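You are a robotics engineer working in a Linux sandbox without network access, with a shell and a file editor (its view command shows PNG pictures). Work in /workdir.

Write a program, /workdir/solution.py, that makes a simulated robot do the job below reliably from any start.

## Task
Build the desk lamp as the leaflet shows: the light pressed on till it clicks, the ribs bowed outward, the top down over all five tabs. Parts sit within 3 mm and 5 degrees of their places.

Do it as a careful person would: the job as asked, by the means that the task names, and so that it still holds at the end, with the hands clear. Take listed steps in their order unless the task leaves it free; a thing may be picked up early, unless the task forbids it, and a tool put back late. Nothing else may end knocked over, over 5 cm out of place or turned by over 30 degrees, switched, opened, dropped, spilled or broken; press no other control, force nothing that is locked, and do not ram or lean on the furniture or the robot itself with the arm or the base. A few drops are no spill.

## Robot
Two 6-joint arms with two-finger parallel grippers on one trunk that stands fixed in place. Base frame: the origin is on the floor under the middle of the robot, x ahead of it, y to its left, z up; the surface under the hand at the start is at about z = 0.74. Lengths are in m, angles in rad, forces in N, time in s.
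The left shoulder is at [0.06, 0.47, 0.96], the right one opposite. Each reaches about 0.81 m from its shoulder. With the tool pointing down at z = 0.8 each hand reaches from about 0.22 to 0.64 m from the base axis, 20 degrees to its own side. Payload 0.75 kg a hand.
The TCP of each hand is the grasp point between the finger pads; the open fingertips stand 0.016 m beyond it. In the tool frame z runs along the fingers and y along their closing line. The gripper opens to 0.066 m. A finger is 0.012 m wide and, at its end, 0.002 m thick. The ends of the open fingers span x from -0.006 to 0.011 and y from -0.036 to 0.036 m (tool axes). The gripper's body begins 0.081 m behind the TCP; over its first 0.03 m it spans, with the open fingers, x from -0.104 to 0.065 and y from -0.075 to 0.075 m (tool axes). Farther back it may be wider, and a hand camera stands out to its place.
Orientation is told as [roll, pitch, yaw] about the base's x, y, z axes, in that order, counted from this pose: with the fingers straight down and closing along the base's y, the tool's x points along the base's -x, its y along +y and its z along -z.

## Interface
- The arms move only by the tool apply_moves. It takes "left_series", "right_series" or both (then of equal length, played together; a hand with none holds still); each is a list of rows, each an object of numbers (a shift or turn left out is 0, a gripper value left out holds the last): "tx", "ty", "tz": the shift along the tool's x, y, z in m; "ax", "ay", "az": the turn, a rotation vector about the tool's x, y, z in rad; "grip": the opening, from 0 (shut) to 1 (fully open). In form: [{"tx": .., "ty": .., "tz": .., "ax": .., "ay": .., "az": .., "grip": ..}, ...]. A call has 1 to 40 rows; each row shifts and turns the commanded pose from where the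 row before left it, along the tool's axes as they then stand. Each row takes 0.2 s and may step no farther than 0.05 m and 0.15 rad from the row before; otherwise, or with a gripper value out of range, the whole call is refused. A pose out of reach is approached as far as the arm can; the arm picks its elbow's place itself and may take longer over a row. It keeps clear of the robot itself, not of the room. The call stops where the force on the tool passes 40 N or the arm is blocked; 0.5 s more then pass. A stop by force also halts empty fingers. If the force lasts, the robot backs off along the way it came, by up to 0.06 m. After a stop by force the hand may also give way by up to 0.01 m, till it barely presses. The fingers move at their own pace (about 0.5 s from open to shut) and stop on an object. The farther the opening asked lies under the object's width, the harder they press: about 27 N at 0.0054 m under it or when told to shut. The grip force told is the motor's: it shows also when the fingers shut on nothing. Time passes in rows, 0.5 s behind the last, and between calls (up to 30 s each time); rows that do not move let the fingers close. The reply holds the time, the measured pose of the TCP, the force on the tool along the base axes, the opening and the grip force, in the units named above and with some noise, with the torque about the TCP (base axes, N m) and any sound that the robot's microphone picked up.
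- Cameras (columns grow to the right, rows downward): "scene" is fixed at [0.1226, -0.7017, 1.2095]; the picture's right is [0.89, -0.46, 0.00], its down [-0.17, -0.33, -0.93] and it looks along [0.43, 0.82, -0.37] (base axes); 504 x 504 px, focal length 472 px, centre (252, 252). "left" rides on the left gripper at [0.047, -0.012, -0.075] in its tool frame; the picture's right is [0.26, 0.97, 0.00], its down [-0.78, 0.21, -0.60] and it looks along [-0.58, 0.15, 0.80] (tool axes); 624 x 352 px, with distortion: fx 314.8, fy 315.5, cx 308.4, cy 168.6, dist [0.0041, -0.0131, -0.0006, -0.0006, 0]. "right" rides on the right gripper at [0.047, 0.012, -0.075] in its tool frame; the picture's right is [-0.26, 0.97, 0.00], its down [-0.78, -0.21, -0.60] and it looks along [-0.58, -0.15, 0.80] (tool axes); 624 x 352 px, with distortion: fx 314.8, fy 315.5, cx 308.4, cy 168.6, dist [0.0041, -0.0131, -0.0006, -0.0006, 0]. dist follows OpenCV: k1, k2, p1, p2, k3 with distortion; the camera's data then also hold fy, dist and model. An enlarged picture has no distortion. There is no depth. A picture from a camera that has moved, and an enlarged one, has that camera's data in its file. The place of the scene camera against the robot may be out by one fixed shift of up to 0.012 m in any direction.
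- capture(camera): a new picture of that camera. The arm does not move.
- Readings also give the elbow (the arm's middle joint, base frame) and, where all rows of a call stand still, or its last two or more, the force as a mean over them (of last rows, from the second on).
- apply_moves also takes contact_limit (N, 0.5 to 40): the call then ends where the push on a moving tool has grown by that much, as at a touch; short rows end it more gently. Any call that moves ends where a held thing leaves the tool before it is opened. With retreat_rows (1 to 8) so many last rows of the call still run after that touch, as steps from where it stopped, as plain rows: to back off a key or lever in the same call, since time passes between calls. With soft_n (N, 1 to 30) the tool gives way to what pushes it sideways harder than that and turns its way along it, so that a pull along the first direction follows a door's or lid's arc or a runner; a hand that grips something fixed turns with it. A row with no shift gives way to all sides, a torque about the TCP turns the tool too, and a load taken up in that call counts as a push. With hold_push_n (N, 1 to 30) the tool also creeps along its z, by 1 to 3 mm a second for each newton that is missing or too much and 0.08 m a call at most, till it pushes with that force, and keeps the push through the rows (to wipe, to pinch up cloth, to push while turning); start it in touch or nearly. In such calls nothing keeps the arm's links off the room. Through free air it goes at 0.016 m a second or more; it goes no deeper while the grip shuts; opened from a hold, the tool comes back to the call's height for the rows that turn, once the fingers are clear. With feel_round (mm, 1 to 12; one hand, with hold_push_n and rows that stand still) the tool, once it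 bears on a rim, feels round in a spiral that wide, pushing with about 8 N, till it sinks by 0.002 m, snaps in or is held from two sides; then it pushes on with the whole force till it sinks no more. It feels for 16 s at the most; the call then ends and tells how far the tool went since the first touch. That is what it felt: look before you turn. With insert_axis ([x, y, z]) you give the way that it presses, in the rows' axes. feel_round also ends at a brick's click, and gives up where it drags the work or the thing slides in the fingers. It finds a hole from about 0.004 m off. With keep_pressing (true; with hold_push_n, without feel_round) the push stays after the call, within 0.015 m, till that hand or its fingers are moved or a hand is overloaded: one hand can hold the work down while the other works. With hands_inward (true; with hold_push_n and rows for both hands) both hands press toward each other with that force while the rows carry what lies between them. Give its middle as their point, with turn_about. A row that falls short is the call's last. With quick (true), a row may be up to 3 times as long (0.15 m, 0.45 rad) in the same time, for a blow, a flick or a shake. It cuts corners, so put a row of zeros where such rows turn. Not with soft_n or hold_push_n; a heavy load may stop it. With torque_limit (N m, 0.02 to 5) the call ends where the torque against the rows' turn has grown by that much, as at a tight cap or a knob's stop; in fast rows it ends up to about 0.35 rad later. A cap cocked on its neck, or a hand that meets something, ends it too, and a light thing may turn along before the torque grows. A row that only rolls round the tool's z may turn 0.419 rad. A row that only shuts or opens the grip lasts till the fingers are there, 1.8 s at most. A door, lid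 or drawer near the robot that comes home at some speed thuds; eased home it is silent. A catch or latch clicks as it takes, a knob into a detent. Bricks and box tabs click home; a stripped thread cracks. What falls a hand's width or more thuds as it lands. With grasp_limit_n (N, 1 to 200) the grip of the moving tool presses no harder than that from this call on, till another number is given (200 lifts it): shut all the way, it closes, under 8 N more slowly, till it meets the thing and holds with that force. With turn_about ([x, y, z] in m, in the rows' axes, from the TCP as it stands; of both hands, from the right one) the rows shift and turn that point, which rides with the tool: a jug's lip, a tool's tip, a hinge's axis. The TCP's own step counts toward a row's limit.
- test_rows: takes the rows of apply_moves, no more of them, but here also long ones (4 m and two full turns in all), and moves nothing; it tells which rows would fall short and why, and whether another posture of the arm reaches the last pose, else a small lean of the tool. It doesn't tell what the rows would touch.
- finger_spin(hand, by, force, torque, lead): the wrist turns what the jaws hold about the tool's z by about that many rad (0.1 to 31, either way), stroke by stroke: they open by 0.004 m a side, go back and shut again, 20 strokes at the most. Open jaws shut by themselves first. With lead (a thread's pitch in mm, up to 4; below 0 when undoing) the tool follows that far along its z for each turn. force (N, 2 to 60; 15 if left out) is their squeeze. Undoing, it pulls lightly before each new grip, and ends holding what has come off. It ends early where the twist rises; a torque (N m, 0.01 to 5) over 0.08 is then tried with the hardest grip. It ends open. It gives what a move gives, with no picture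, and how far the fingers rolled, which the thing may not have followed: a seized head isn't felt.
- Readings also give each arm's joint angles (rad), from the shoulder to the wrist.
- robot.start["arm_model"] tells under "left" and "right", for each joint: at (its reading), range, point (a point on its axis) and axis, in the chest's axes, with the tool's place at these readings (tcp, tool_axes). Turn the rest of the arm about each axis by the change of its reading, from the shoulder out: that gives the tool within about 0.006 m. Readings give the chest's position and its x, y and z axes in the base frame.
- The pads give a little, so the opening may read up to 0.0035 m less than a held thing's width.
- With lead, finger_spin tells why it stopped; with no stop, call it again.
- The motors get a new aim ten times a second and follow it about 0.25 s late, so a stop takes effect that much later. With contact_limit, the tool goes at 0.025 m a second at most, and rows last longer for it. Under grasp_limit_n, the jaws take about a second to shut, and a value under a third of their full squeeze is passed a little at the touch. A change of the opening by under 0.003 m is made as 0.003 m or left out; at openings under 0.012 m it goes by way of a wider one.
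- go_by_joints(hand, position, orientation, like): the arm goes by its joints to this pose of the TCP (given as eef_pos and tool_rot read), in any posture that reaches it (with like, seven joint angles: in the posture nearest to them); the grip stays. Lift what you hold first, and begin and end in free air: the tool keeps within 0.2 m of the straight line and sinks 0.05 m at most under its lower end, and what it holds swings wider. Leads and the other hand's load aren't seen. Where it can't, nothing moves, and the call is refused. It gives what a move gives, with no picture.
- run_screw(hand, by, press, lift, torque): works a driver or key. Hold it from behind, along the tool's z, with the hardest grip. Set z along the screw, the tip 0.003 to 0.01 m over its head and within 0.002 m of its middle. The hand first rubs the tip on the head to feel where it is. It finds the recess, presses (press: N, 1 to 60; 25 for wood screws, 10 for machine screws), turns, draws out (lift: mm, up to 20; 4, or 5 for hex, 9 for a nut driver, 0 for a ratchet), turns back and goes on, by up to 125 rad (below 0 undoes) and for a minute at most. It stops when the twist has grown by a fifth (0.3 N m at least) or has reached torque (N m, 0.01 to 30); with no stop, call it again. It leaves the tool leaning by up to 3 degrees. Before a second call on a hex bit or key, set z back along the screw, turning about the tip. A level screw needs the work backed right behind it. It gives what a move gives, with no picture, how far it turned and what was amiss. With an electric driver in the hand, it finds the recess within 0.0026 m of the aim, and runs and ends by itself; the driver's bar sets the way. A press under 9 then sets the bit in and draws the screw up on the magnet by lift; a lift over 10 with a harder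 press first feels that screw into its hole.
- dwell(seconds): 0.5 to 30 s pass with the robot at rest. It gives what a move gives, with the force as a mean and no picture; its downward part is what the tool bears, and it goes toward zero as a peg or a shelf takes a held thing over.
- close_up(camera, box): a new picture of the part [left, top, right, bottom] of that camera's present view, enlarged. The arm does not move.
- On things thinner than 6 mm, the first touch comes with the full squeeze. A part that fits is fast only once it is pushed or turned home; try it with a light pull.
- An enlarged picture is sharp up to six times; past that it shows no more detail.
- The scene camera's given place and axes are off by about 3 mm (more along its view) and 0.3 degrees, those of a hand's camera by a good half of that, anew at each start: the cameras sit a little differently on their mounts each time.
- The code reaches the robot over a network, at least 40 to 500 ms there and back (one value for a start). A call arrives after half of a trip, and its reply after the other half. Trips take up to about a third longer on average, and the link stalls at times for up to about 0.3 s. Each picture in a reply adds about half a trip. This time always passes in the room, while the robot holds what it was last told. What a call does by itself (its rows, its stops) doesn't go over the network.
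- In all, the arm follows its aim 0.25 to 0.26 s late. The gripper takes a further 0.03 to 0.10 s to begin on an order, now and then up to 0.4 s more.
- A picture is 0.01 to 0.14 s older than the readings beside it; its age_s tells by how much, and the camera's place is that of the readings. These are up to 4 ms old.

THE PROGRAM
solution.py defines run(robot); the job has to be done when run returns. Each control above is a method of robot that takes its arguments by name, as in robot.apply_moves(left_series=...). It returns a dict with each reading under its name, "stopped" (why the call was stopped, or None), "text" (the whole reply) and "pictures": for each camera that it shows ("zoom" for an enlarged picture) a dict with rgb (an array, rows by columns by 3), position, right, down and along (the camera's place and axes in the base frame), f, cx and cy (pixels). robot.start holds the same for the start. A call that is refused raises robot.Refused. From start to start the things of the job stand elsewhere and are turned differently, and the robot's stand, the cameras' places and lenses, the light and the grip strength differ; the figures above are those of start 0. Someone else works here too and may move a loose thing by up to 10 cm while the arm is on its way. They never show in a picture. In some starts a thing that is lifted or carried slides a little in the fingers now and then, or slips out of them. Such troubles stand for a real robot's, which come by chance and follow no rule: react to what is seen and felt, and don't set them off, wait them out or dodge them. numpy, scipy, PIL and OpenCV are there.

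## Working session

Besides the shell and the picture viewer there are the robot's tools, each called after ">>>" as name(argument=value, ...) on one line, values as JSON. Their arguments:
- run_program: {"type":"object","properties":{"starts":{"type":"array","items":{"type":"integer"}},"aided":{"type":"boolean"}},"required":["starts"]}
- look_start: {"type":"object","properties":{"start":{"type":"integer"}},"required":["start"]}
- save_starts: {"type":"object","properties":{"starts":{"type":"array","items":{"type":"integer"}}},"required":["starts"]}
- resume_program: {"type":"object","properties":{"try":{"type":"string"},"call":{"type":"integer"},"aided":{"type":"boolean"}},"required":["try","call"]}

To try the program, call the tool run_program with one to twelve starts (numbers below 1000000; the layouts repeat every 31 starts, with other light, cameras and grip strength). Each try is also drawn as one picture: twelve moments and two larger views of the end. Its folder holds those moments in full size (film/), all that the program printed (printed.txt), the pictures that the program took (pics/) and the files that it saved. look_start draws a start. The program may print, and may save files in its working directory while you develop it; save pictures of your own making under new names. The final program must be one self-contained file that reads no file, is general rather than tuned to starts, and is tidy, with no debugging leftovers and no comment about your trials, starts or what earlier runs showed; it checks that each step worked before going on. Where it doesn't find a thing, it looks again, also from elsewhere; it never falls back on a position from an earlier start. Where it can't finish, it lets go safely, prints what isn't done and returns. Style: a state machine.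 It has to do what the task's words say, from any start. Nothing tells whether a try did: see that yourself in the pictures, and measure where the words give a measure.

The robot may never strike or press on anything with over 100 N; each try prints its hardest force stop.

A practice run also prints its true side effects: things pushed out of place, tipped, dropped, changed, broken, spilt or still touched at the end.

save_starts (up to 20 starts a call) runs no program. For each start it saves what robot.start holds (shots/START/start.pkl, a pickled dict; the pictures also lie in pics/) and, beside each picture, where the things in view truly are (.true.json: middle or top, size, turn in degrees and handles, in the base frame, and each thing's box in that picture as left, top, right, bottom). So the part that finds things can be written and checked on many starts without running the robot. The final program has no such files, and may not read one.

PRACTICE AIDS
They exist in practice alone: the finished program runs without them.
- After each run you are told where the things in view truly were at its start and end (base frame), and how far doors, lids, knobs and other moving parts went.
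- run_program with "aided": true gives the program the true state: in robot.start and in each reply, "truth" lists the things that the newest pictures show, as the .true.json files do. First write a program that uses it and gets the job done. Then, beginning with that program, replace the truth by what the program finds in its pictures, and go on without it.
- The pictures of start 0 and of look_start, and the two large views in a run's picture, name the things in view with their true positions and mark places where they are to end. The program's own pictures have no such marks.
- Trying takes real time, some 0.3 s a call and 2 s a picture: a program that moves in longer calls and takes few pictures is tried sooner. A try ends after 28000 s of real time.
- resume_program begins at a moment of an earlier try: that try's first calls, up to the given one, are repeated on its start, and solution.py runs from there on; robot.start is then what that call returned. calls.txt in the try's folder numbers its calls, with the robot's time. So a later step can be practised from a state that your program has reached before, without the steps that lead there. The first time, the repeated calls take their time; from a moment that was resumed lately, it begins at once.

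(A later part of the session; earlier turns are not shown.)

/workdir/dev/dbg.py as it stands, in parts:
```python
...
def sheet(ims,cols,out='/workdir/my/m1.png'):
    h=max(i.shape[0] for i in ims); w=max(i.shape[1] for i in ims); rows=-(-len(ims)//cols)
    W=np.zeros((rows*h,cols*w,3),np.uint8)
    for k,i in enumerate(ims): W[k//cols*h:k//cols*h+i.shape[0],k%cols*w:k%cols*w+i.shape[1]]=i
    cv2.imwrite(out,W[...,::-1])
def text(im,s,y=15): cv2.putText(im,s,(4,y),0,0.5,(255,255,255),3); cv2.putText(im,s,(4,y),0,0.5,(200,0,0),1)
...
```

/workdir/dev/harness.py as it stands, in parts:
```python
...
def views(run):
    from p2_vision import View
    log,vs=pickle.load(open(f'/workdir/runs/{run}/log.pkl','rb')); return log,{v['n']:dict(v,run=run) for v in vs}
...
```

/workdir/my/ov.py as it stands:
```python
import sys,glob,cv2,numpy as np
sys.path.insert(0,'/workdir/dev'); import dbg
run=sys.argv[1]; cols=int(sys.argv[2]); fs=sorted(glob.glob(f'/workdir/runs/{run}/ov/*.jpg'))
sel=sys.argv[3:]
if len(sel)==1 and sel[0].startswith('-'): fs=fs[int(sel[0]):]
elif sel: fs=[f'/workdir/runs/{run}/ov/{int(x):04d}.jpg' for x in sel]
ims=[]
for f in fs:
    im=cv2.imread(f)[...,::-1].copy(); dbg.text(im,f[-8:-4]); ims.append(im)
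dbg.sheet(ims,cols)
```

```bash
cd /workdir/runs; for s in 5 6 7 10 12 13 15 16; do echo "--- $s"; grep -B4 "TROUBLE" 040_start$s/notes.txt | cut -c1-150 | head -34; done
```

```text
--- 5
152|276   measure block 0.649 [0.80 0.78] 92 d [-0.9 -0.2 2.4] tilt 0.622
152|276 == decide real 425
152|276 == take_rib real 425
155|282   measure block -1.000 [0.00] 0 d [0.00 0.00 0.00] tilt 0.000
155|282 !! TROUBLE take_rib the block is not where it was
--- 6
39|50   spotted top 1.000 [593.0 653.0 746.0]
39|50 == decide real 127
39|50 == place_base real 127
42|72   measure base -1.000 [0.00] 0 d [0.00 0.00 0.00] tilt 0.000
42|72 !! TROUBLE place_base the base is not where it was
42|72 == recover real 148
44|74 == survey real 150
57|85   spotted base 1.000 [631.5 107.0 765.0]
57|85 !! TROUBLE survey the block is not to be seen
--
77|138   measure base 1.000 [0.87 0.87] 184 d [-1.7 0.6 -0.0] tilt 0.059
79|144    settle left [-3.5 1.4 -2.4] [-0.24 -0.21 0.09] trim [0.0 1.1 4.2 0.0 0.0 0.0]
80|146    settle left [2.0 -1.0 -0.0] [0.27 0.47 0.29] trim [0.0 1.4 3.1 0.0 0.0 0.0]
81|146   measure base -0.060 [0.00] 0 d [0.00 0.00 0.00] tilt 0.000
81|146 !! TROUBLE place_base the base is not where it was
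--
201|343   measure block 0.519 [0.68 0.74] 59 d [0.63 -0.01 0.28] tilt 0.132
202|345    creep right [-38.1 -10.2 -54.2]
203|347    creep right [-40.1 -9.1 -50.6]
204|349    creep right [-39.3 -10.5 -47.5]
205|350 !! TROUBLE fetch_block the fingers missed the block
205|350 == recover real 615
207|352   >> None | right hand out of reach, approached as far as the arm can: row 2 (row 2: the arm can't take that pose from this posture; short by 
210|358 == survey real 622
223|370   spotted base 0.696 [478.0 351.0 765.0]
223|370 !! TROUBLE survey the block is not to be seen
--
270|465   measure block 0.517 [0.77 0.76] 60 d [0.57 -0.41 0.26] tilt 0.116
271|467    creep right [-38.2 -10.9 -54.9]
272|469    creep right [-40.8 -8.5 -51.6]
273|471    creep right [-39.6 -9.6 -48.7]
274|472 !! TROUBLE fetch_block the fingers missed the block
--
323|557   measure block 0.517 [0.75 0.74] 58 d [0.70 -0.19 -0.10] tilt 0.183
--- 7
60|106 == place_base real 191
65|112   measure base 1.000 [0.86 0.87] 192 d [-0.8 2.6 -0.1] tilt 0.237
67|118    settle left [-0.34 -0.91 0.41] [0.13 -0.05 -0.03] trim [0.0 -1.6 2.4 0.0 0.0 0.0]
68|118   measure base 0.030 [0.00] 0 d [0.00 0.00 0.00] tilt 0.000
68|118 !! TROUBLE place_base the base is not where it was
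--
113|202   gripped base 15.6 33.0
114|202   measure base 0.321 [0.88] 130 d [0.31 -0.16 1.18] tilt 0.309
114|202   in hand base [4.5 0.3 19.8]
115|208   >> stopped in row 27 (left hand): the held thing left the tool; the commanded pose is now the measured one | 
115|208 !! TROUBLE place_base the left arm was stopped: stopped in row 27 (left hand): the held thing left the tool; the commanded pose is now the mea
--
353|624    settle left [0.2 -1.5 -1.1] [0.12 0.14 0.08] trim [0.0 -3.3 2.8 0.0 0.0 0.0]
354|624   rib 0.575 46 [1.25 -0.65 0.10] [0.07 0.16 -0.98]
356|630    settle left [-0.20 0.49 0.54] [-0.06 0.04 -0.20] trim [0.0 -3.7 2.3 0.0 0.0 0.0]
357|630   rib 0.302 26 [0.11 0.20 0.06] [-0.09 0.02 -0.21]
357|630 !! TROUBLE take_rib the rib is not where it was
--
383|672   sight left 0.732 0.641 75 d [1.9 8.0 3.2] tilt 14.4 rise 0.883
387|678   sight left 0.518 0.660 35 d [0.8 10.2 -0.1] tilt 0.426 rise 0.883
391|685   sight left 0.554 0.456 47 d [0.6 10.1 -0.1] tilt 1.107 rise 0.883
395|690   sight left 0.696 0.301 22 d [-4.4 7.9 1.1] tilt 11.8 rise 0.883
395|690 !! TROUBLE study_base the left camera did not see the base well enough
--
421|732   sight left 0.714 0.938 75 d [-1.3 -2.9 -0.9] tilt 0.773 rise 0.883
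425|737   sight left 0.554 0.909 50 d [-1.2 -2.7 -0.6] tilt 0.728 rise 0.883
429|744   sight left 0.536 0.595 22 d [-1.2 -2.7 -0.6] tilt 0.492 rise 0.883
433|750   sight left 0.679 0.806 58 d [-1.6 -2.7 -0.4] tilt 0.292 rise 0.883
433|750 !! TROUBLE study_base the left camera did not see the base well enough
--
459|789   sight left 0.679 0.883 68 d [6.7 -2.7 -1.2] tilt 0.908 rise 0.883
463|794   sight left 0.589 0.619 52 d [6.8 -2.7 -0.1] tilt 0.354 rise 0.883
467|802   sight left 0.589 0.450 18 d [1.4 0.2 18.7] tilt 0.922 rise 0.883
471|807   sight left 0.679 0.595 47 d [4.2 -2.8 0.2] tilt 6.4 rise 0.883
--- 10
109|179   in hand light [1.1 0.2 20.7]
109|179 == press_light real 303
109|179   bring at 0.803
112|186   base here 0.000 0 [0.00 0.00 0.00 0.00 0.00 0.00]
112|186 !! TROUBLE press_light the base is not where it was
--- 12
314|554   measure top 1.000 [0.98 0.98] 198 d [2.5 0.4 1.2] tilt 0.247
316|560    settle left [-0.7 -1.9 -1.1] [0.30 -0.35 0.13] trim [0.0 -0.3 -2.8 0.0 0.0 0.0]
317|562    settle left [-0.7 -2.0 -1.1] [0.34 -0.37 0.08] trim [0.0 0.3 -1.7 0.0 0.0 0.0]
318|562   measure top -1.000 [0.00] 0 d [0.00 0.00 0.00] tilt 0.000
318|562 !! TROUBLE take_part the top is not where it was
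--
337|585   spotted base 0.607 [427.5 301.5 765.0]
341|591   sight right 0.500 0.217 10 d [18.0 -10.7 -0.0] tilt 0.002 rise 1.016
345|596   sight right 0.679 0.333 18 d [7.5 -6.8 4.6] tilt 6.3 rise 1.016
348|600   sight right 0.589 0.000 0 d [1.3 -8.7 0.0] tilt 0.000 rise 1.016
348|600 !! TROUBLE survey the right camera did not see the base well enough
--
363|616   spotted base 0.554 [430.0 306.6 765.0]
367|622   sight right 0.589 0.000 0 d [-2.0 -6.0 0.0] tilt 0.000 rise 1.016
371|628   sight right 0.661 0.833 20 d [4.5 -10.4 4.9] tilt 0.901 rise 1.016
374|632   sight right 0.589 0.000 0 d [-2.5 -12.0 0.0] tilt 0.000 rise 1.016
374|632 !! TROUBLE survey the right camera did not see the base well enough
--
389|647   spotted base 0.518 [439.8 302.8 765.0]
393|653   sight right 0.571 0.417 15 d [-3.8 2.7 2.8] tilt 2.2 rise 1.016
397|658   sight right 0.696 0.000 0 d [-10.0 -7.0 0.0] tilt 0.000 rise 1.016
400|662   sight right 0.589 0.208 11 d [-12.2 -17.4 4.8] tilt 2.7 rise 1.016
400|662 !! TROUBLE survey the right camera did not see the base well enough
--
415|678   spotted base 0.589 [424.5 307.3 765.0]
419|685   sight right 0.536 0.000 0 d [0.5 -8.0 0.0] tilt 0.000 rise 1.016
423|690   sight right 0.696 0.000 0 d [6.0 -4.0 0.0] tilt 0.000 rise 1.016
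426|694   sight right 0.589 0.000 0 d [4.0 -14.7 0.0] tilt 0.000 rise 1.016
426|694 !! TROUBLE survey the right camera did not see the base well enough
--
441|709   spotted base 0.554 [442.3 299.8 765.0]
445|716   sight right 0.571 0.000 0 d [-13.0 -2.0 0.0] tilt 0.000 rise 1.016
449|721   sight right 0.696 0.000 0 d [-10.9 2.4 0.0] tilt 0.000 rise 1.016
452|725   sight right 0.571 0.000 0 d [-14.8 -5.4 0.0] tilt 0.000 rise 1.016
--- 13
122|222 == decide real 350
122|222 == take_part real 350
122|222   shift tube left [555.0 325.0 740.0] (0, 0.3)
127|228   measure tube 0.859 [0.13 0.00] 19 d [-2.5 0.5 0.0] tilt 0.040
127|228 !! TROUBLE take_part the tube is not where it was
--- 15
42|53   shift tube left [405.0 375.0 740.0] (0, 0.0)
47|76   measure tube 0.766 [0.07 0.84] 121 d [3.2 -0.3 0.1] tilt 0.091
49|81    settle left [0.5 -0.3 1.7] [-0.10 0.26 0.18] trim [0.0 -2.1 -0.1 0.0 0.0 0.0]
50|81   measure tube -1.000 [0.00] 0 d [0.00 0.00 0.00] tilt 0.000
50|81 !! TROUBLE place_base the tube is not where it was
--- 16
354|580   seated top 0.630 126 [0.15 -0.14 -0.70] 0.313 [2.0 2.0 2.0 2.0 2.0] [2.0 2.0 2.0 2.0 2.0]
354|580 == decide real 943
354|580 == return_block real 943
358|584   measure block 0.964 [0.94 0.93] 188 d [-0.9 3.9 -1.0] tilt 0.439
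358|584 !! TROUBLE return_block the right arm cannot slide the block
--
373|597   spotted block 0.826 [414.6 91.4 760.0]
373|597 == decide real 991
373|597 == return_block real 991
377|606   measure block 0.964 [0.89 0.88] 176 d [1.33 1.06 -0.84] tilt 0.351
377|606 !! TROUBLE return_block the right arm cannot slide the block
--
392|620   spotted block 1.000 [416.6 88.6 760.0]
392|620 == decide real 1034
392|620 == return_block real 1034
396|628   measure block 0.964 [0.86 0.93] 185 d [-0.7 3.5 -0.8] tilt 0.274
396|628 !! TROUBLE return_block the right arm cannot slide the block
--
411|641   spotted block 1.000 [416.6 91.0 760.0]
411|641 == decide real 1083
411|641 == return_block real 1083
415|650   measure block 0.952 [0.93 0.96] 189 d [-0.90 1.40 -0.96] tilt 0.411
415|650 !! TROUBLE return_block the right arm cannot slide the block
--
430|663   spotted block 0.826 [414.8 92.4 760.0]
430|663 == decide real 1126
430|663 == return_block real 1126
434|672   measure block 0.952 [0.89 0.86] 175 d [1.15 -0.36 -1.01] tilt 0.476
434|672 !! TROUBLE return_block the right arm cannot slide the block
--
449|686   spotted block 1.000 [416.4 89.6 760.0]
449|686 == decide real 1171
449|686 == return_block real 1171
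453|694   measure block 0.952 [0.94 0.87] 187 d [-0.4 2.4 -1.0] tilt 0.417
```

```bash
cd /workdir; sed -n 1,200p runs/040_start6/notes.txt | grep -v "settle" | cut -c1-230 | head -120; python3 my/ov.py 040_start6 3 42 46 48 51 53 55 57 77 81
```

```text
0|0 == survey real 1
14|13   spotted base 1.000 [596.0 89.0 765.0]
17|18   sight left 1.000 0.977 210 d [18.3 5.1 -4.7] tilt 3.0 rise 3.8
21|23   sight left 1.000 0.920 195 d [0.6 2.6 -0.4] tilt 0.532 rise -0.821
25|30   sight left 1.000 0.901 192 d [-1.27 0.00 -0.81] tilt 0.353 rise 1.368
29|35   sight left 1.000 0.833 175 d [0.60 -0.81 1.31] tilt 0.033 rise 0.351
33|41   sight right 1.000 0.962 202 d [-5.3 -19.9 -8.5] tilt 3.5 rise 2.7
36|45   sight right 0.982 0.986 206 d [-0.06 -0.01 -0.65] tilt 0.395 rise 0.060
39|50   sight right 0.875 0.966 200 d [2.1 0.8 0.6] tilt 0.259 rise 1.148
39|50   spotted block 0.571 [387.7 23.7 760.0]
39|50   spotted light 1.000 [278.6 315.5 740.0]
39|50   spotted tube 0.828 [391.7 284.3 740.0]
39|50   spotted top 1.000 [593.0 653.0 746.0]
39|50 == decide real 127
39|50 == place_base real 127
42|72   measure base -1.000 [0.00] 0 d [0.00 0.00 0.00] tilt 0.000
42|72 !! TROUBLE place_base the base is not where it was
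42|72 == recover real 148
44|74 == survey real 150
57|85   spotted base 1.000 [631.5 107.0 765.0]
57|85 !! TROUBLE survey the block is not to be seen
57|85 == recover real 226
59|104 == survey real 238
73|117   spotted base 0.964 [631.0 106.0 765.0]
73|117   spotted block 0.799 [389.2 22.4 760.0]
73|117   spotted light 1.000 [278.4 313.7 740.0]
73|117   spotted tube 0.828 [390.9 284.4 740.0]
73|117   spotted top 1.000 [593.3 652.3 746.0]
73|117 == decide real 278
73|117 == place_base real 278
77|138   measure base 1.000 [0.87 0.87] 184 d [-1.7 0.6 -0.0] tilt 0.059
81|146   measure base -0.060 [0.00] 0 d [0.00 0.00 0.00] tilt 0.000
81|146 !! TROUBLE place_base the base is not where it was
81|146 == recover real 310
86|154 == survey real 316
100|167   spotted base 1.000 [626.0 172.0 765.0]
100|167   spotted block 0.623 [390.0 22.0 760.0]
100|167   spotted light 1.000 [278.8 314.1 740.0]
100|167   spotted tube 0.828 [390.5 282.5 740.0]
100|167   spotted top 1.000 [594.0 654.0 746.0]
100|167 == decide real 363
100|167 == place_base real 363
104|190   measure base 1.000 [0.87 0.88] 188 d [-2.4 2.0 -0.5] tilt 0.195
108|198   measure base 0.393 [0.91] 129 d [-0.39 0.25 -0.13] tilt 0.276
109|200   at grasp [1.3 2.3 -1.7] [-0.13 0.19 0.04]
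110|201   gripped base 15.7 32.9
111|201   measure base 0.357 [0.82] 118 d [0.61 -0.13 -0.08] tilt 0.285
111|201   in hand base [3.4 0.2 19.8]
112|206   slid [-10.7 -1.7 -1.3] 15.4
116|212 == study_base real 413
120|218   sight left 0.964 0.919 239 d [2.3 -2.7 -2.0] tilt 0.259 rise 2.4
124|224   sight left 0.964 0.895 212 d [-0.69 0.34 -0.84] tilt 0.469 rise 2.6
128|230   sight left 0.964 0.897 210 d [-0.41 0.04 -0.50] tilt 0.370 rise 1.346
132|238   sight left 0.982 0.864 204 d [0.32 -0.07 -0.47] tilt 0.023 rise 0.255
136|244   sight left 0.982 0.868 203 d [0.17 0.08 -0.38] tilt 0.219 rise 0.603
136|244 == decide real 460
136|244 == take_part real 460
141|251   measure light 1.000 [0.99 0.97] 75 d [-1.22 1.40 0.01] tilt 0.039
145|259   measure light 0.958 [0.97 0.97] 78 d [-0.5 0.1 1.7] tilt 0.102
146|261   at grasp [3.8 -1.3 1.8] [0.18 0.66 -0.08]
147|262   gripped light 47.3 33.0
148|262   measure light 0.917 [0.81 0.83] 58 d [0.1 -1.2 2.1] tilt 0.339
148|262   in hand light [-0.2 0.1 20.1]
148|262 == press_light real 487
148|262   bring at 0.884
151|270   base here 0.948 92 [-0.0 -0.4 -0.0 -1.4 1.5 -2.2]
151|270   held 0.789 56 [0.2 -0.3 -0.1 -14.1 -6.5 0.0]
154|275   sink 3.0 [-0.1 0.2 6.4] [-0.20 -0.05 -0.08] [-3.0 -0.5 2.0]
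155|277   push 8 [-0.1 0.2 6.4] [0.0 0.2 6.9]
156|278   push 12 [-0.1 0.1 4.6] [-0.2 0.3 12.7]
157|279   >> None | heard: snap
157|279   push 16 [0.11 0.13 0.36] [2.4 -0.8 12.1]
161|284 == decide real 524
161|284 == take_part real 524
166|289   measure tube 0.672 [0.67 0.33] 96 d [0.3 2.7 0.4] tilt 0.137
169|294   measure tube 0.500 [0.95 0.94] 115 d [-0.2 0.5 2.1] tilt 0.301
170|297   at grasp [0.12 -0.37 0.50] [-0.05 0.05 0.31]
171|298   gripped tube 55.4 10.5
172|298   measure tube 0.594 [0.96 0.95] 114 d [-0.4 -0.9 2.2] tilt 0.364
172|298   in hand tube [2.1 -0.0 103.6]
172|298 == set_round real 544
172|298   bring at 0.906
175|304   base here 0.936 44 [-0.25 0.13 -0.46 0.10 -0.51 -1.31]
175|304   held 0.903 112 [-0.1 -0.0 -0.2 -4.9 -2.7 -4.4]
179|312   sink 15.0 [-1.5 1.4 15.0] [0.09 0.14 -0.03] [-1.10 -0.80 -0.80]
180|313   sink 11.0 [-0.1 1.0 9.8] [0.12 0.08 -0.06] [0.7 0.3 -2.0]
181|315   sink -3.5 [1.47 -0.47 1.02] [-0.20 -0.34 -0.03] [-0.5 -1.1 6.3]
189|325   seated tube 0.910 131 [0.52 0.39 1.06] 0.282 [2.0 2.0 0.0 2.0 2.0] [4.0 4.0 2.0 2.0 2.0]
189|325 == decide real 581
189|325 == fetch_block real 581
194|331   measure block 0.752 [0.08 0.58] 285 d [-14.8 5.0 0.4] tilt 0.258
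196|338   >> None | right hand out of reach, approached as far as the arm can: row 4 (row 4: the arm can't take that pose from this posture; short by 0.034 m and 0.052 rad)
197|338   measure block 0.504 [0.82 0.80] 45 d [-4.6 -2.9 0.3] tilt 0.259
198|340    creep right [-44.2 -5.7 -55.9]
199|340   measure block 0.514 [0.78 0.81] 55 d [2.3 -0.6 0.8] tilt 0.083
200|343    creep right [-37.5 -11.6 -56.8]
201|343   measure block 0.519 [0.68 0.74] 59 d [0.63 -0.01 0.28] tilt 0.132
202|345    creep right [-38.1 -10.2 -54.2]
203|347    creep right [-40.1 -9.1 -50.6]
204|349    creep right [-39.3 -10.5 -47.5]
205|350 !! TROUBLE fetch_block the fingers missed the block
205|350 == recover real 615
207|352   >> None | right hand out of reach, approached as far as the arm can: row 2 (row 2: the arm can't take that pose from this posture; short by 0.027 m and 0.017 rad)
210|358 == survey real 622
223|370   spotted base 0.696 [478.0 351.0 765.0]
223|370 !! TROUBLE survey the block is not to be seen
223|370 == recover real 669
225|388 == survey real 681
239|400   spotted base 0.768 [478.0 344.0 765.0]
239|400   spotted block 0.767 [389.1 23.3 760.0]
239|400   spotted top 1.000 [593.4 654.2 746.0]
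239|400 == decide real 721
239|400 == study_base real 721
242|418   sight left 0.821 0.921 163 d [3.3 3.2 -0.2] tilt 0.094 rise 0.116
246|425   sight left 0.821 0.898 150 d [-0.78 0.41 -0.32] tilt 0.638 rise 3.7
250|431   sight left 0.804 0.877 150 d [-0.08 0.16 -0.23] tilt 0.056 rise 0.207
254|439   sight left 0.786 0.881 148 d [-0.09 0.09 -0.01] tilt 0.264 rise 0.727
258|446   sight left 0.804 0.883 151 d [0.34 -0.19 -0.45] tilt 0.146 rise 0.473
258|446 == decide real 772
258|446 == fetch_block real 772
```

View /workdir/runs/040_start6/film.png

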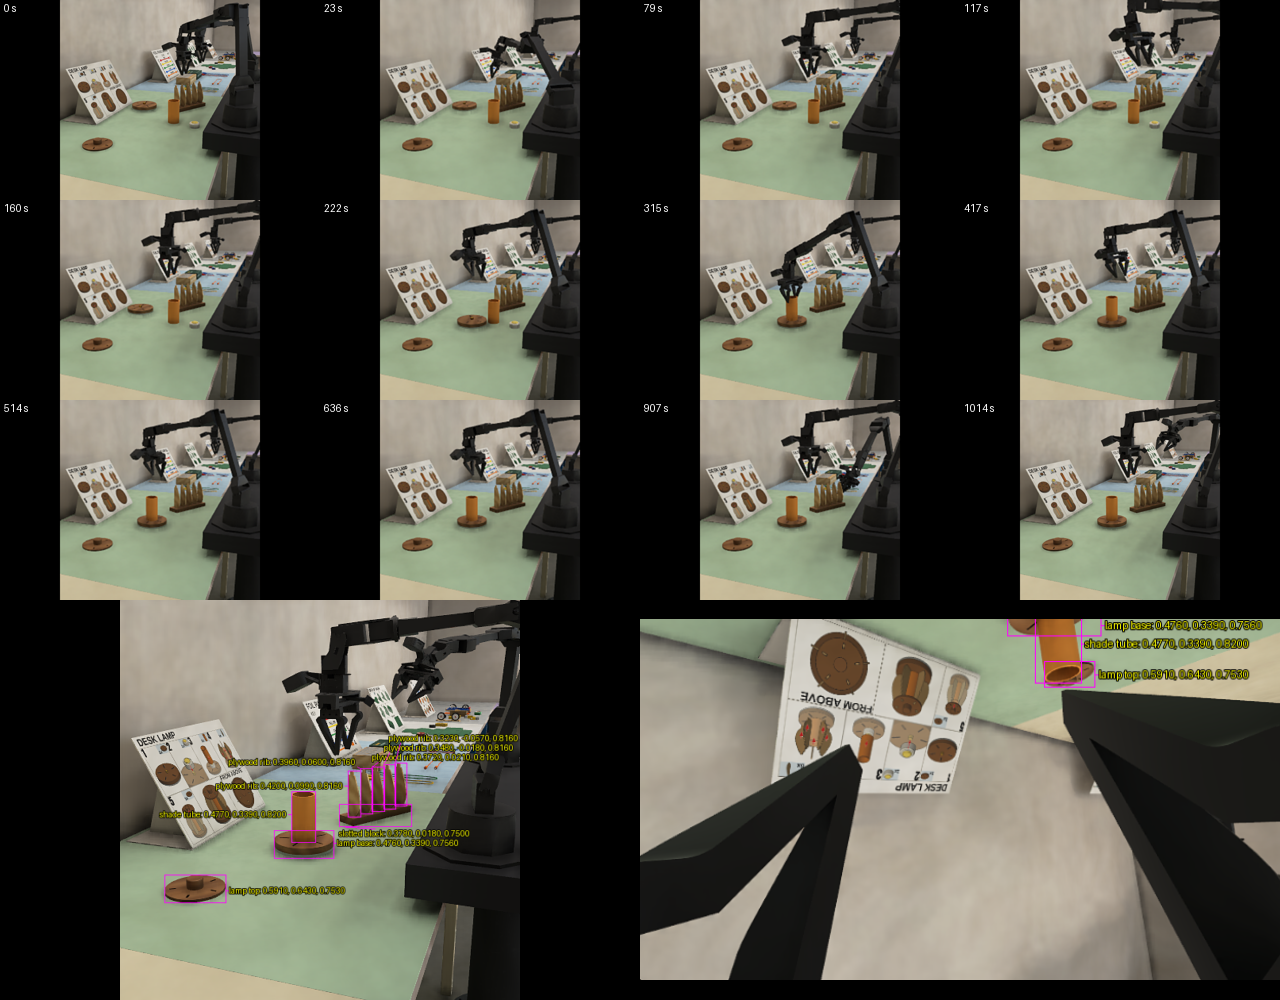

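```bash
cd /workdir/dev; python3 - <<'E'
import harness,numpy as np
from p5_job import *
np.set_printoptions(suppress=True,precision=3,linewidth=200)
log,vs=harness.views('040_start6')
for n,name,k,r,tag in log:
    if 194<=n<=204 and name not in('close_up','capture'): print(n,name,{a:b for a,b in k.items() if 'series' not in a},r.get('right_eef_pos'),r.get('right_tool_rot'),r.get('right_joint angles'),r.get('right_elbow'),r.get('right_wrist_force')); print('    ',[l for l in r['text'].split('\n') if 'reach' in l or 'joints allow' in l and 'right' in l])
for n,name,k,r,tag in log:
    if 40<=n<=42 or 74<=n<=77: print(n,name,r.get('time_s'),r.get('left_eef_pos'),r.get('left_tool_rot'))
E
```

```text
195 go_by_joints {'hand': 'right', 'position': [0.2963203387452633, -0.1138514627148921, 0.998671114632844], 'orientation': [-0.08716744831555201, -0.851141290743617, 1.1233127332329875], 'like': [0.9725980153829095, -0.16752223374743208, 0.0, 2.208105865154949, -3.03387048862751, -0.24822981151412515, 2.937986764557847]} [0.2943, -0.1133, 0.9894] [-0.085, -0.827, 1.124] [0.979, -0.147, 0.0, 2.208, -3.053, -0.253, 2.957] [0.068, -0.458, 1.2649] [1.9, 1.6, -0.4]
     []
196 apply_moves {} [0.2918, -0.1239, 0.9057] [-0.105, -0.784, 1.127] [0.981, 0.012, 0.0, 2.346, -2.861, 0.005, 2.756] [0.095, -0.417, 1.2589] [-0.4, 0.8, 1.5]
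     ["right hand out of reach, approached as far as the arm can: row 4 (row 4: the arm can't take that pose from this posture; short by 0.034 m and 0.052 rad)", "right joints allow a turn about the tool's z of: [6.109, -5.934]"]
198 apply_moves {} [0.2975, -0.1124, 0.8834] [-0.103, -0.77, 1.123] [0.99, 0.11, 0.0, 2.313, -2.953, 0.058, 2.857] [0.1109, -0.3931, 1.252] [0.7, 0.5, -0.9]
     ["right joints allow a turn about the tool's z of: [0.349, -5.934]"]
200 apply_moves {} [0.3085, -0.1076, 0.8656] [-0.1, -0.765, 1.101] [0.976, 0.185, 0.0, 2.285, -3.026, 0.098, 2.934] [0.1239, -0.3762, 1.244] [1.2, 0.8, -1.3]
     ["right joints allow a turn about the tool's z of: [0.0, -5.934]"]
202 apply_moves {} [0.3141, -0.0955, 0.8531] [-0.107, -0.77, 1.113] [0.981, 0.253, 0.0, 2.244, -3.037, 0.131, 2.943] [0.134, -0.36, 1.236] [0.6, 0.5, -2.2]
     ["right joints allow a turn about the tool's z of: [0.0, -5.934]"]
203 apply_moves {} [0.3191, -0.0839, 0.8433] [-0.115, -0.78, 1.131] [0.984, 0.309, 0.0, 2.206, -3.072, 0.161, 2.969] [0.1419, -0.347, 1.2279] [-0.1, 1.2, -0.5]
     ["right joints allow a turn about the tool's z of: [0.0, -5.934]"]
204 apply_moves {} [0.3277, -0.0721, 0.8279] [-0.112, -0.78, 1.121] [0.984, 0.384, 0.0, 2.152, -3.054, 0.182, 2.958] [0.1529, -0.3301, 1.216] [0.1, -0.4, -1.0]
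     ["right joints allow a turn about the tool's z of: [0.0, -5.934]"]
40 go_by_joints 71.8 [0.3294, 0.51, 1.0304] [-0.049, 0.002, -0.01]
41 capture None None None
42 close_up None None None
74 go_by_joints 136.6 [0.5161, 0.2696, 0.9892] [-0.04, -0.37, -1.157]
75 apply_moves 138.4 [0.5199, 0.2676, 0.9504] [-0.037, -0.379, -1.166]
76 capture None None None
77 close_up None None None
```

View /workdir/my/m1.png

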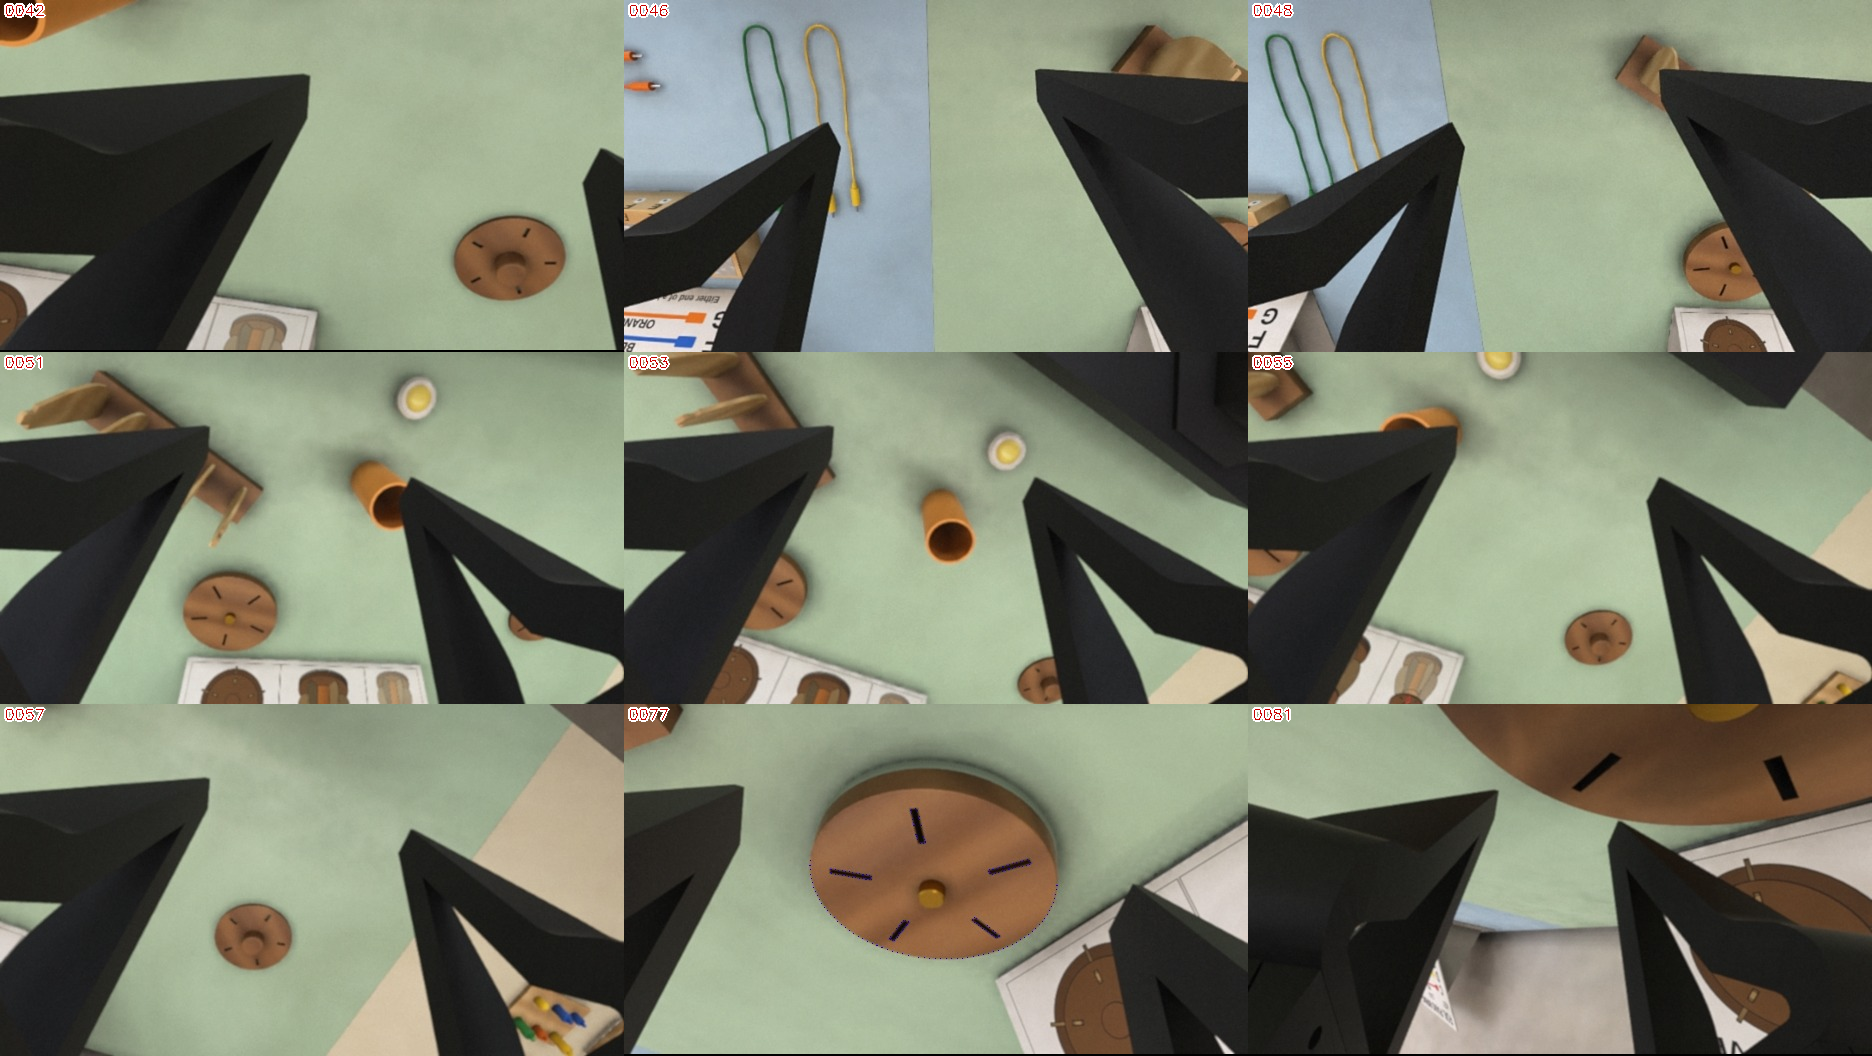

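```bash
cd /workdir; cat > my/mix.py <<'E'
import sys,cv2,numpy as np
sys.path.insert(0,'/workdir/dev'); import dbg
ims=[]
for a in sys.argv[2:]:
    run,ns=a.split(':')
    for n in ns.split(','):
        im=cv2.imread(f'/workdir/runs/{run}/ov/{int(n):04d}.jpg')[...,::-1].copy(); dbg.text(im,run+' '+n); ims.append(im)
dbg.sheet(ims,int(sys.argv[1]))
E
python3 my/mix.py 3 040_start5:152,155 040_start10:112 040_start13:126,127 040_start7:354,357,383,421; for s in 5 10 13; do grep -A12 TROUBLE runs/040_start$s/notes.txt | cut -c1-140; done; grep -n "spotted\|slid\|sight" runs/040_start10/notes.txt | head -24 | cut -c1-140
```

```text
155|282 !! TROUBLE take_rib the block is not where it was
155|282 == recover real 433
157|285 == survey real 436
170|299   spotted base 0.857 [424.0 247.0 765.0]
170|299   spotted block 0.753 [316.9 87.2 760.0]
170|299   spotted top 1.000 [457.3 480.3 746.0]
170|299 == decide real 485
170|299 == study_base real 485
173|317   sight left 0.804 0.876 156 d [-1.9 2.4 -0.1] tilt 0.434 rise 1.379
177|324   sight left 0.821 0.928 154 d [0.06 0.98 -0.15] tilt 0.377 rise 1.756
181|331   sight left 0.804 0.953 163 d [-0.09 0.57 0.15] tilt 0.227 rise 0.839
185|340   sight left 0.821 0.935 159 d [-0.31 -0.32 0.16] tilt 0.367 rise 1.258
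189|348   sight left 0.804 0.936 162 d [0.19 -0.21 0.16] tilt 0.030 rise 0.098
112|186 !! TROUBLE press_light the base is not where it was
112|186 == recover real 314
112|186   bring at 0.810
123|204 == survey real 335
137|218   spotted base 1.000 [507.8 221.2 765.0]
137|218   spotted block 0.841 [463.2 -180.0 760.0]
137|218   spotted light 1.000 [364.5 179.5 740.0]
137|218   spotted tube 0.375 [450.4 11.0 740.0]
137|218   spotted top 1.000 [431.3 450.7 746.0]
137|218 == decide real 380
137|218 == place_base real 380
141|235   measure base 1.000 [0.87 0.85] 206 d [-1.15 0.09 0.00] tilt 0.027
143|241    settle left [0.4 0.8 1.8] [-0.02 -0.08 -0.04] trim [0.0 1.7 -4.7 0.0 0.0 0.0]
127|228 !! TROUBLE take_part the tube is not where it was
127|228 == recover real 361
132|235 == survey real 367
146|251   spotted base 0.893 [441.0 270.0 765.0]
146|251   spotted block 0.839 [458.0 -168.0 760.0]
146|251   spotted tube 0.844 [648.9 290.1 740.0]
146|251   spotted top 1.000 [472.0 425.5 746.0]
146|251 == decide real 424
146|251 == study_base real 424
149|274   sight left 0.714 0.913 232 d [-2.5 -3.5 -0.2] tilt 0.167 rise 0.262
153|281   sight left 0.679 0.922 214 d [-0.52 -0.10 -0.15] tilt 0.432 rise 1.624
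157|288   sight left 0.839 0.906 213 d [-0.14 -0.45 -0.04] tilt 0.276 rise 0.777
161|297   sight left 0.750 0.935 217 d [-0.05 -0.00 -0.26] tilt 0.135 rise 0.292
2:14|14   spotted base 1.000 [619.3 124.3 765.0]
3:17|18   sight left 0.964 0.947 198 d [3.9 -23.5 -4.9] tilt 1.318 rise 0.186
4:21|24   sight left 0.929 0.952 200 d [-4.1 1.9 1.2] tilt 1.531 rise 4.1
5:25|31   sight left 1.000 0.836 178 d [-1.6 -1.2 0.1] tilt 0.251 rise 2.2
6:29|36   sight left 1.000 0.890 187 d [0.74 -0.38 0.58] tilt 0.060 rise 0.261
7:33|43   sight right 1.000 0.976 206 d [-9.1 1.3 -3.6] tilt 1.147 rise 2.0
8:37|49   sight right 0.946 0.967 203 d [-1.6 -0.1 -2.1] tilt 0.168 rise -0.734
9:41|55   sight right 0.893 0.976 203 d [2.4 -1.1 1.8] tilt 0.270 rise 3.6
10:44|60   sight right 0.821 0.957 198 d [0.64 1.23 -0.11] tilt 0.099 rise 0.599
11:44|60   spotted block 0.813 [463.3 -182.0 760.0]
12:44|60   spotted light 1.000 [363.3 177.8 740.0]
13:44|60   spotted tube 0.844 [453.9 11.1 740.0]
14:44|60   spotted top 1.000 [430.2 364.6 746.0]
35:73|123   slid [-2.6 -2.6 -2.9] 15.6
37:81|134   sight left 0.982 0.946 246 d [5.0 -6.1 -1.0] tilt 0.333 rise 1.260
38:85|140   sight left 1.000 0.895 213 d [-0.27 -0.16 -0.39] tilt 0.214 rise 0.506
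39:89|147   sight left 1.000 0.866 206 d [-0.33 0.25 -0.19] tilt 0.410 rise 1.256
40:93|155   sight left 1.000 0.866 206 d [0.76 -0.03 -0.05] tilt 0.061 rise 0.360
41:97|161   sight left 1.000 0.888 215 d [-0.59 0.12 -0.25] tilt 0.248 rise 0.733
59:137|218   spotted base 1.000 [507.8 221.2 765.0]
60:137|218   spotted block 0.841 [463.2 -180.0 760.0]
61:137|218   spotted light 1.000 [364.5 179.5 740.0]
62:137|218   spotted tube 0.375 [450.4 11.0 740.0]
63:137|218   spotted top 1.000 [431.3 450.7 746.0]
```

View /workdir/my/m1.png

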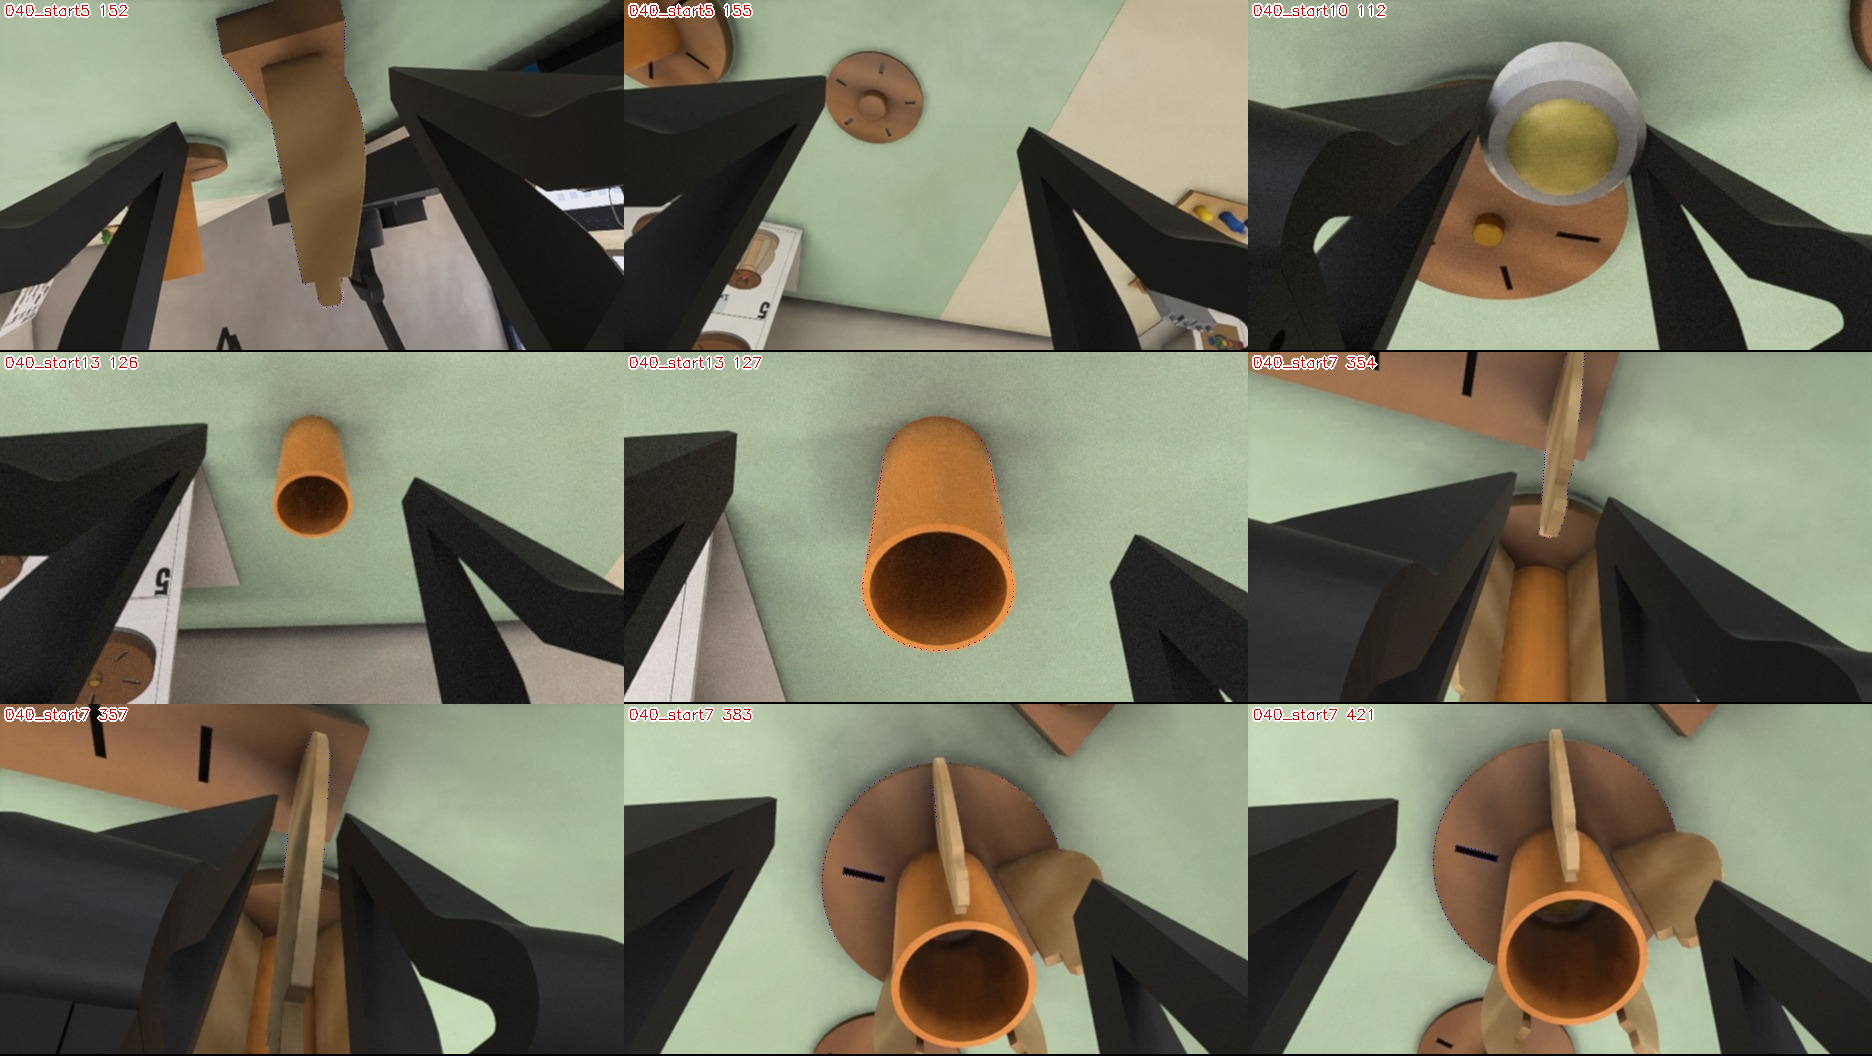

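```bash
cd /workdir/dev; python3 - <<'E'
import harness,numpy as np,glob
np.set_printoptions(suppress=True,precision=3,linewidth=200)
for run in ['040_start7','026_start0','026_start19']:
    log,vs=harness.views(run)
    for i,(n,name,k,r,tag) in enumerate(log):
        if r.get('stopped') and 'left the tool' in r['stopped']:
            for n,name,k,r,tag in log[i-3:i+2]:
                if name=='apply_moves': print(run,n,len(k.get('left_series',[])),r.get('left_eef_pos'),r.get('left_tool_rot'),r.get('left_grip_width'),r.get('left_wrist_force'),r['stopped'])
E
cd ../runs; grep -h "slid \[" 040*/notes.txt | cut -c1-80 | tr '\n' ';'; echo; for s in 5 7 8 9 10 11 12 13 14 15 16; do echo -n "$s: "; awk '/== set_rib/{r=1;n=0} /== (decide|recover)/{if(r)printf "%d(%s) ", n, z; r=0} r&&/sink 10.5/{n++} r&&/sink -3/{gsub(/[\[\]]/,""); z=$6}' 040_start$s/notes.txt; echo -n " | light taps"; grep -c "sink 3.0" 040_start$s/notes.txt | tr '\n' ' '; echo -n " tube"; grep -c "sink 15.0" 040_start$s/notes.txt| tr '\n' ' '; echo -n " top"; grep -c "sink 7.0" 040_start$s/notes.txt; done; grep -h "seated top\|swung" 040*/notes.txt | cut -c1-150; grep -h "heard" 040*/notes.txt | sed 's/.*heard/heard/' | sort | uniq -c;  grep -h ">>" 040*/notes.txt | grep -v heard | sed 's/^[0-9|]* *//' | cut -c1-100| sort | uniq -c
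```

```text
040_start7 112 6 [0.5575, 0.0032, 0.7829] [0.038, -0.49, -0.804] 0.0398 [0.5, -0.9, 0.9] None
040_start7 113 1 [0.5579, 0.0027, 0.7833] [0.038, -0.494, -0.805] 0.0156 [0.6, -0.2, 2.4] None
040_start7 115 29 [0.414, 0.2572, 0.7815] [0.012, -0.491, -1.147] 0.0 [2.7, -1.9, -0.7] stopped in row 27 (left hand): the held thing left the tool; the commanded pose is now the measured one
040_start7 116 2 [0.4136, 0.2576, 0.7815] [0.01, -0.489, -1.149] 0.0 [-1.3, -0.3, 1.0] None
026_start0 51 6 [0.4268, 0.1003, 0.7819] [-0.003, 0.045, -0.804] 0.0399 [-1.1, 1.1, 0.6] None
026_start0 52 1 [0.4281, 0.1015, 0.7819] [-0.002, 0.047, -0.803] 0.0155 [-1.5, 1.6, -0.8] None
026_start0 54 20 [0.4314, 0.2064, 0.7807] [-0.011, 0.04, -0.969] 0.0 [0.7, -0.1, 0.7] stopped in row 10 (left hand): the held thing left the tool; the commanded pose is now the measured one
026_start19 51 6 [0.566, 0.1294, 0.7794] [-0.044, -0.247, -0.567] 0.04 [1.6, -0.8, 0.0] None
026_start19 52 1 [0.5647, 0.1287, 0.7796] [-0.044, -0.243, -0.569] 0.0154 [-1.3, 0.4, -0.2] None
026_start19 54 25 [0.3681, 0.2451, 0.7794] [-0.018, -0.246, -0.553] 0.0 [-0.7, 2.0, 0.9] stopped in row 21 (left hand): the held thing left the tool; the commanded pose is now the measured one
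73|123   slid [-2.6 -2.6 -2.9] 15.6;148|248   slid [-7.3 -7.6 -1.6] 15.6;49|81   slid [1.1 -4.3 -0.7] 15.4;63|120   slid [-15.0 -17.2 0.5] 15.5;73|140   slid [-12.5 -1.4 0.0] 15.6;53|111   slid [-10.1 -8.9 -0.5] 15.4;98|162   slid [-7.5 -18.3 0.3] 15.5;52|86   slid [-10.8 -2.6 0.0] 15.4;53|103   slid [-5.9 -4.5 0.8] 15.5;112|206   slid [-10.7 -1.7 -1.3] 15.4;86|160   slid [-9.2 -0.6 -1.3] 15.6;122|219   slid [-8.2 -3.6 0.1] 15.6;73|130   slid [-7.5 -12.5 -0.1] 15.5;
5: 1(-1.46) 1(-0.99) 1(1.20) 1(-0.86) 1(-0.74)  | light taps2  tube1  top1
7: 2(-2.7) 1(-0.43) 1(-1.34) 1(-0.96)  | light taps1  tube1  top0
8: 3(-2.0) 1(-1.7) 1(-2.3) 1(-1.9) 1(-0.87)  | light taps2  tube1  top1
9: 1(-0.80) 1(0.66) 1(-1.8) 1(-1.19) 4(-3.7)  | light taps2  tube1  top1
10: 2(-2.3) 1(-1.7) 2(-1.6) 2(-2.7) 1(-1.6)  | light taps2  tube1  top1
11: 3(-3.1) 1(-3.0) 1(-3.3) 1(-2.8) 2(-2.9)  | light taps2  tube1  top1
12: 1(-1.6) 1(-1.03) 1(-1.43) 1(-1.22) 1(-1.36)  | light taps1  tube1  top0
13: 1(-1.8) 2(-1.7) 1(-2.1) 1(-2.1) 1(-1.18)  | light taps2  tube1  top1
14: 1(-1.15) 1(-1.45) 1(-1.6) 1(-2.0) 1(-1.8)  | light taps2  tube1  top1
15: 1(-1.8) 1(-1.7) 1(-1.26) 1(-1.8) 1(-1.45)  | light taps2  tube1  top1
16: 1(-2.0) 3(0.6) 1(-1.9) 1(-1.6) 2(-0.61)  | light taps2  tube1  top1
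456|763   seated top 0.585 117 [0.29 -0.32 -0.97] 0.387 [2.0 2.0 2.0 2.0 2.0] [2.0 2.0 2.0 2.0 2.0]
336|536   seated top 0.565 113 [0.50 0.05 -1.18] 0.468 [2.0 2.0 2.0 2.0 2.0] [2.0 2.0 2.0 2.0 2.0]
404|739   seated top 0.625 125 [0.81 -0.90 -0.52] 0.508 [2.0 2.0 2.0 2.0 2.0] [2.0 2.0 2.0 2.0 2.0]
329|633   seated top 0.600 120 [0.91 0.33 -1.17] 0.448 [3.0 3.0 3.0 3.0 3.0] [3.0 3.0 3.0 3.0 3.0]
375|602   seated top 0.605 121 [-0.57 0.60 -0.40] 0.415 [2.0 2.0 2.0 2.0 2.0] [2.0 2.0 2.0 2.0 2.0]
354|580   seated top 0.630 126 [0.15 -0.14 -0.70] 0.313 [2.0 2.0 2.0 2.0 2.0] [2.0 2.0 2.0 2.0 2.0]
346|654   seated top 0.590 118 [-0.59 -0.65 -0.90] 0.339 [2.0 2.0 3.0 2.0 2.0] [3.0 2.0 2.0 2.0 2.0]
399|702   seated top 0.585 117 [0.41 -0.03 -0.64] 0.386 [2.0 2.0 2.0 2.0 2.0] [2.0 2.0 2.0 2.0 2.0]
361|602   seated top 0.585 117 [0.73 -0.30 -0.83] 0.470 [2.0 2.0 2.0 2.0 2.0] [2.0 2.0 2.0 2.0 2.0]
     12 heard: snap
      5 >> None | right hand out of reach, approached as far as the arm can: row 2 (row 2: the arm can't tak
      7 >> None | right hand out of reach, approached as far as the arm can: row 4 (row 4: the arm can't tak
      1 >> stopped in row 27 (left hand): the held thing left the tool; the commanded pose is now the measur
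```

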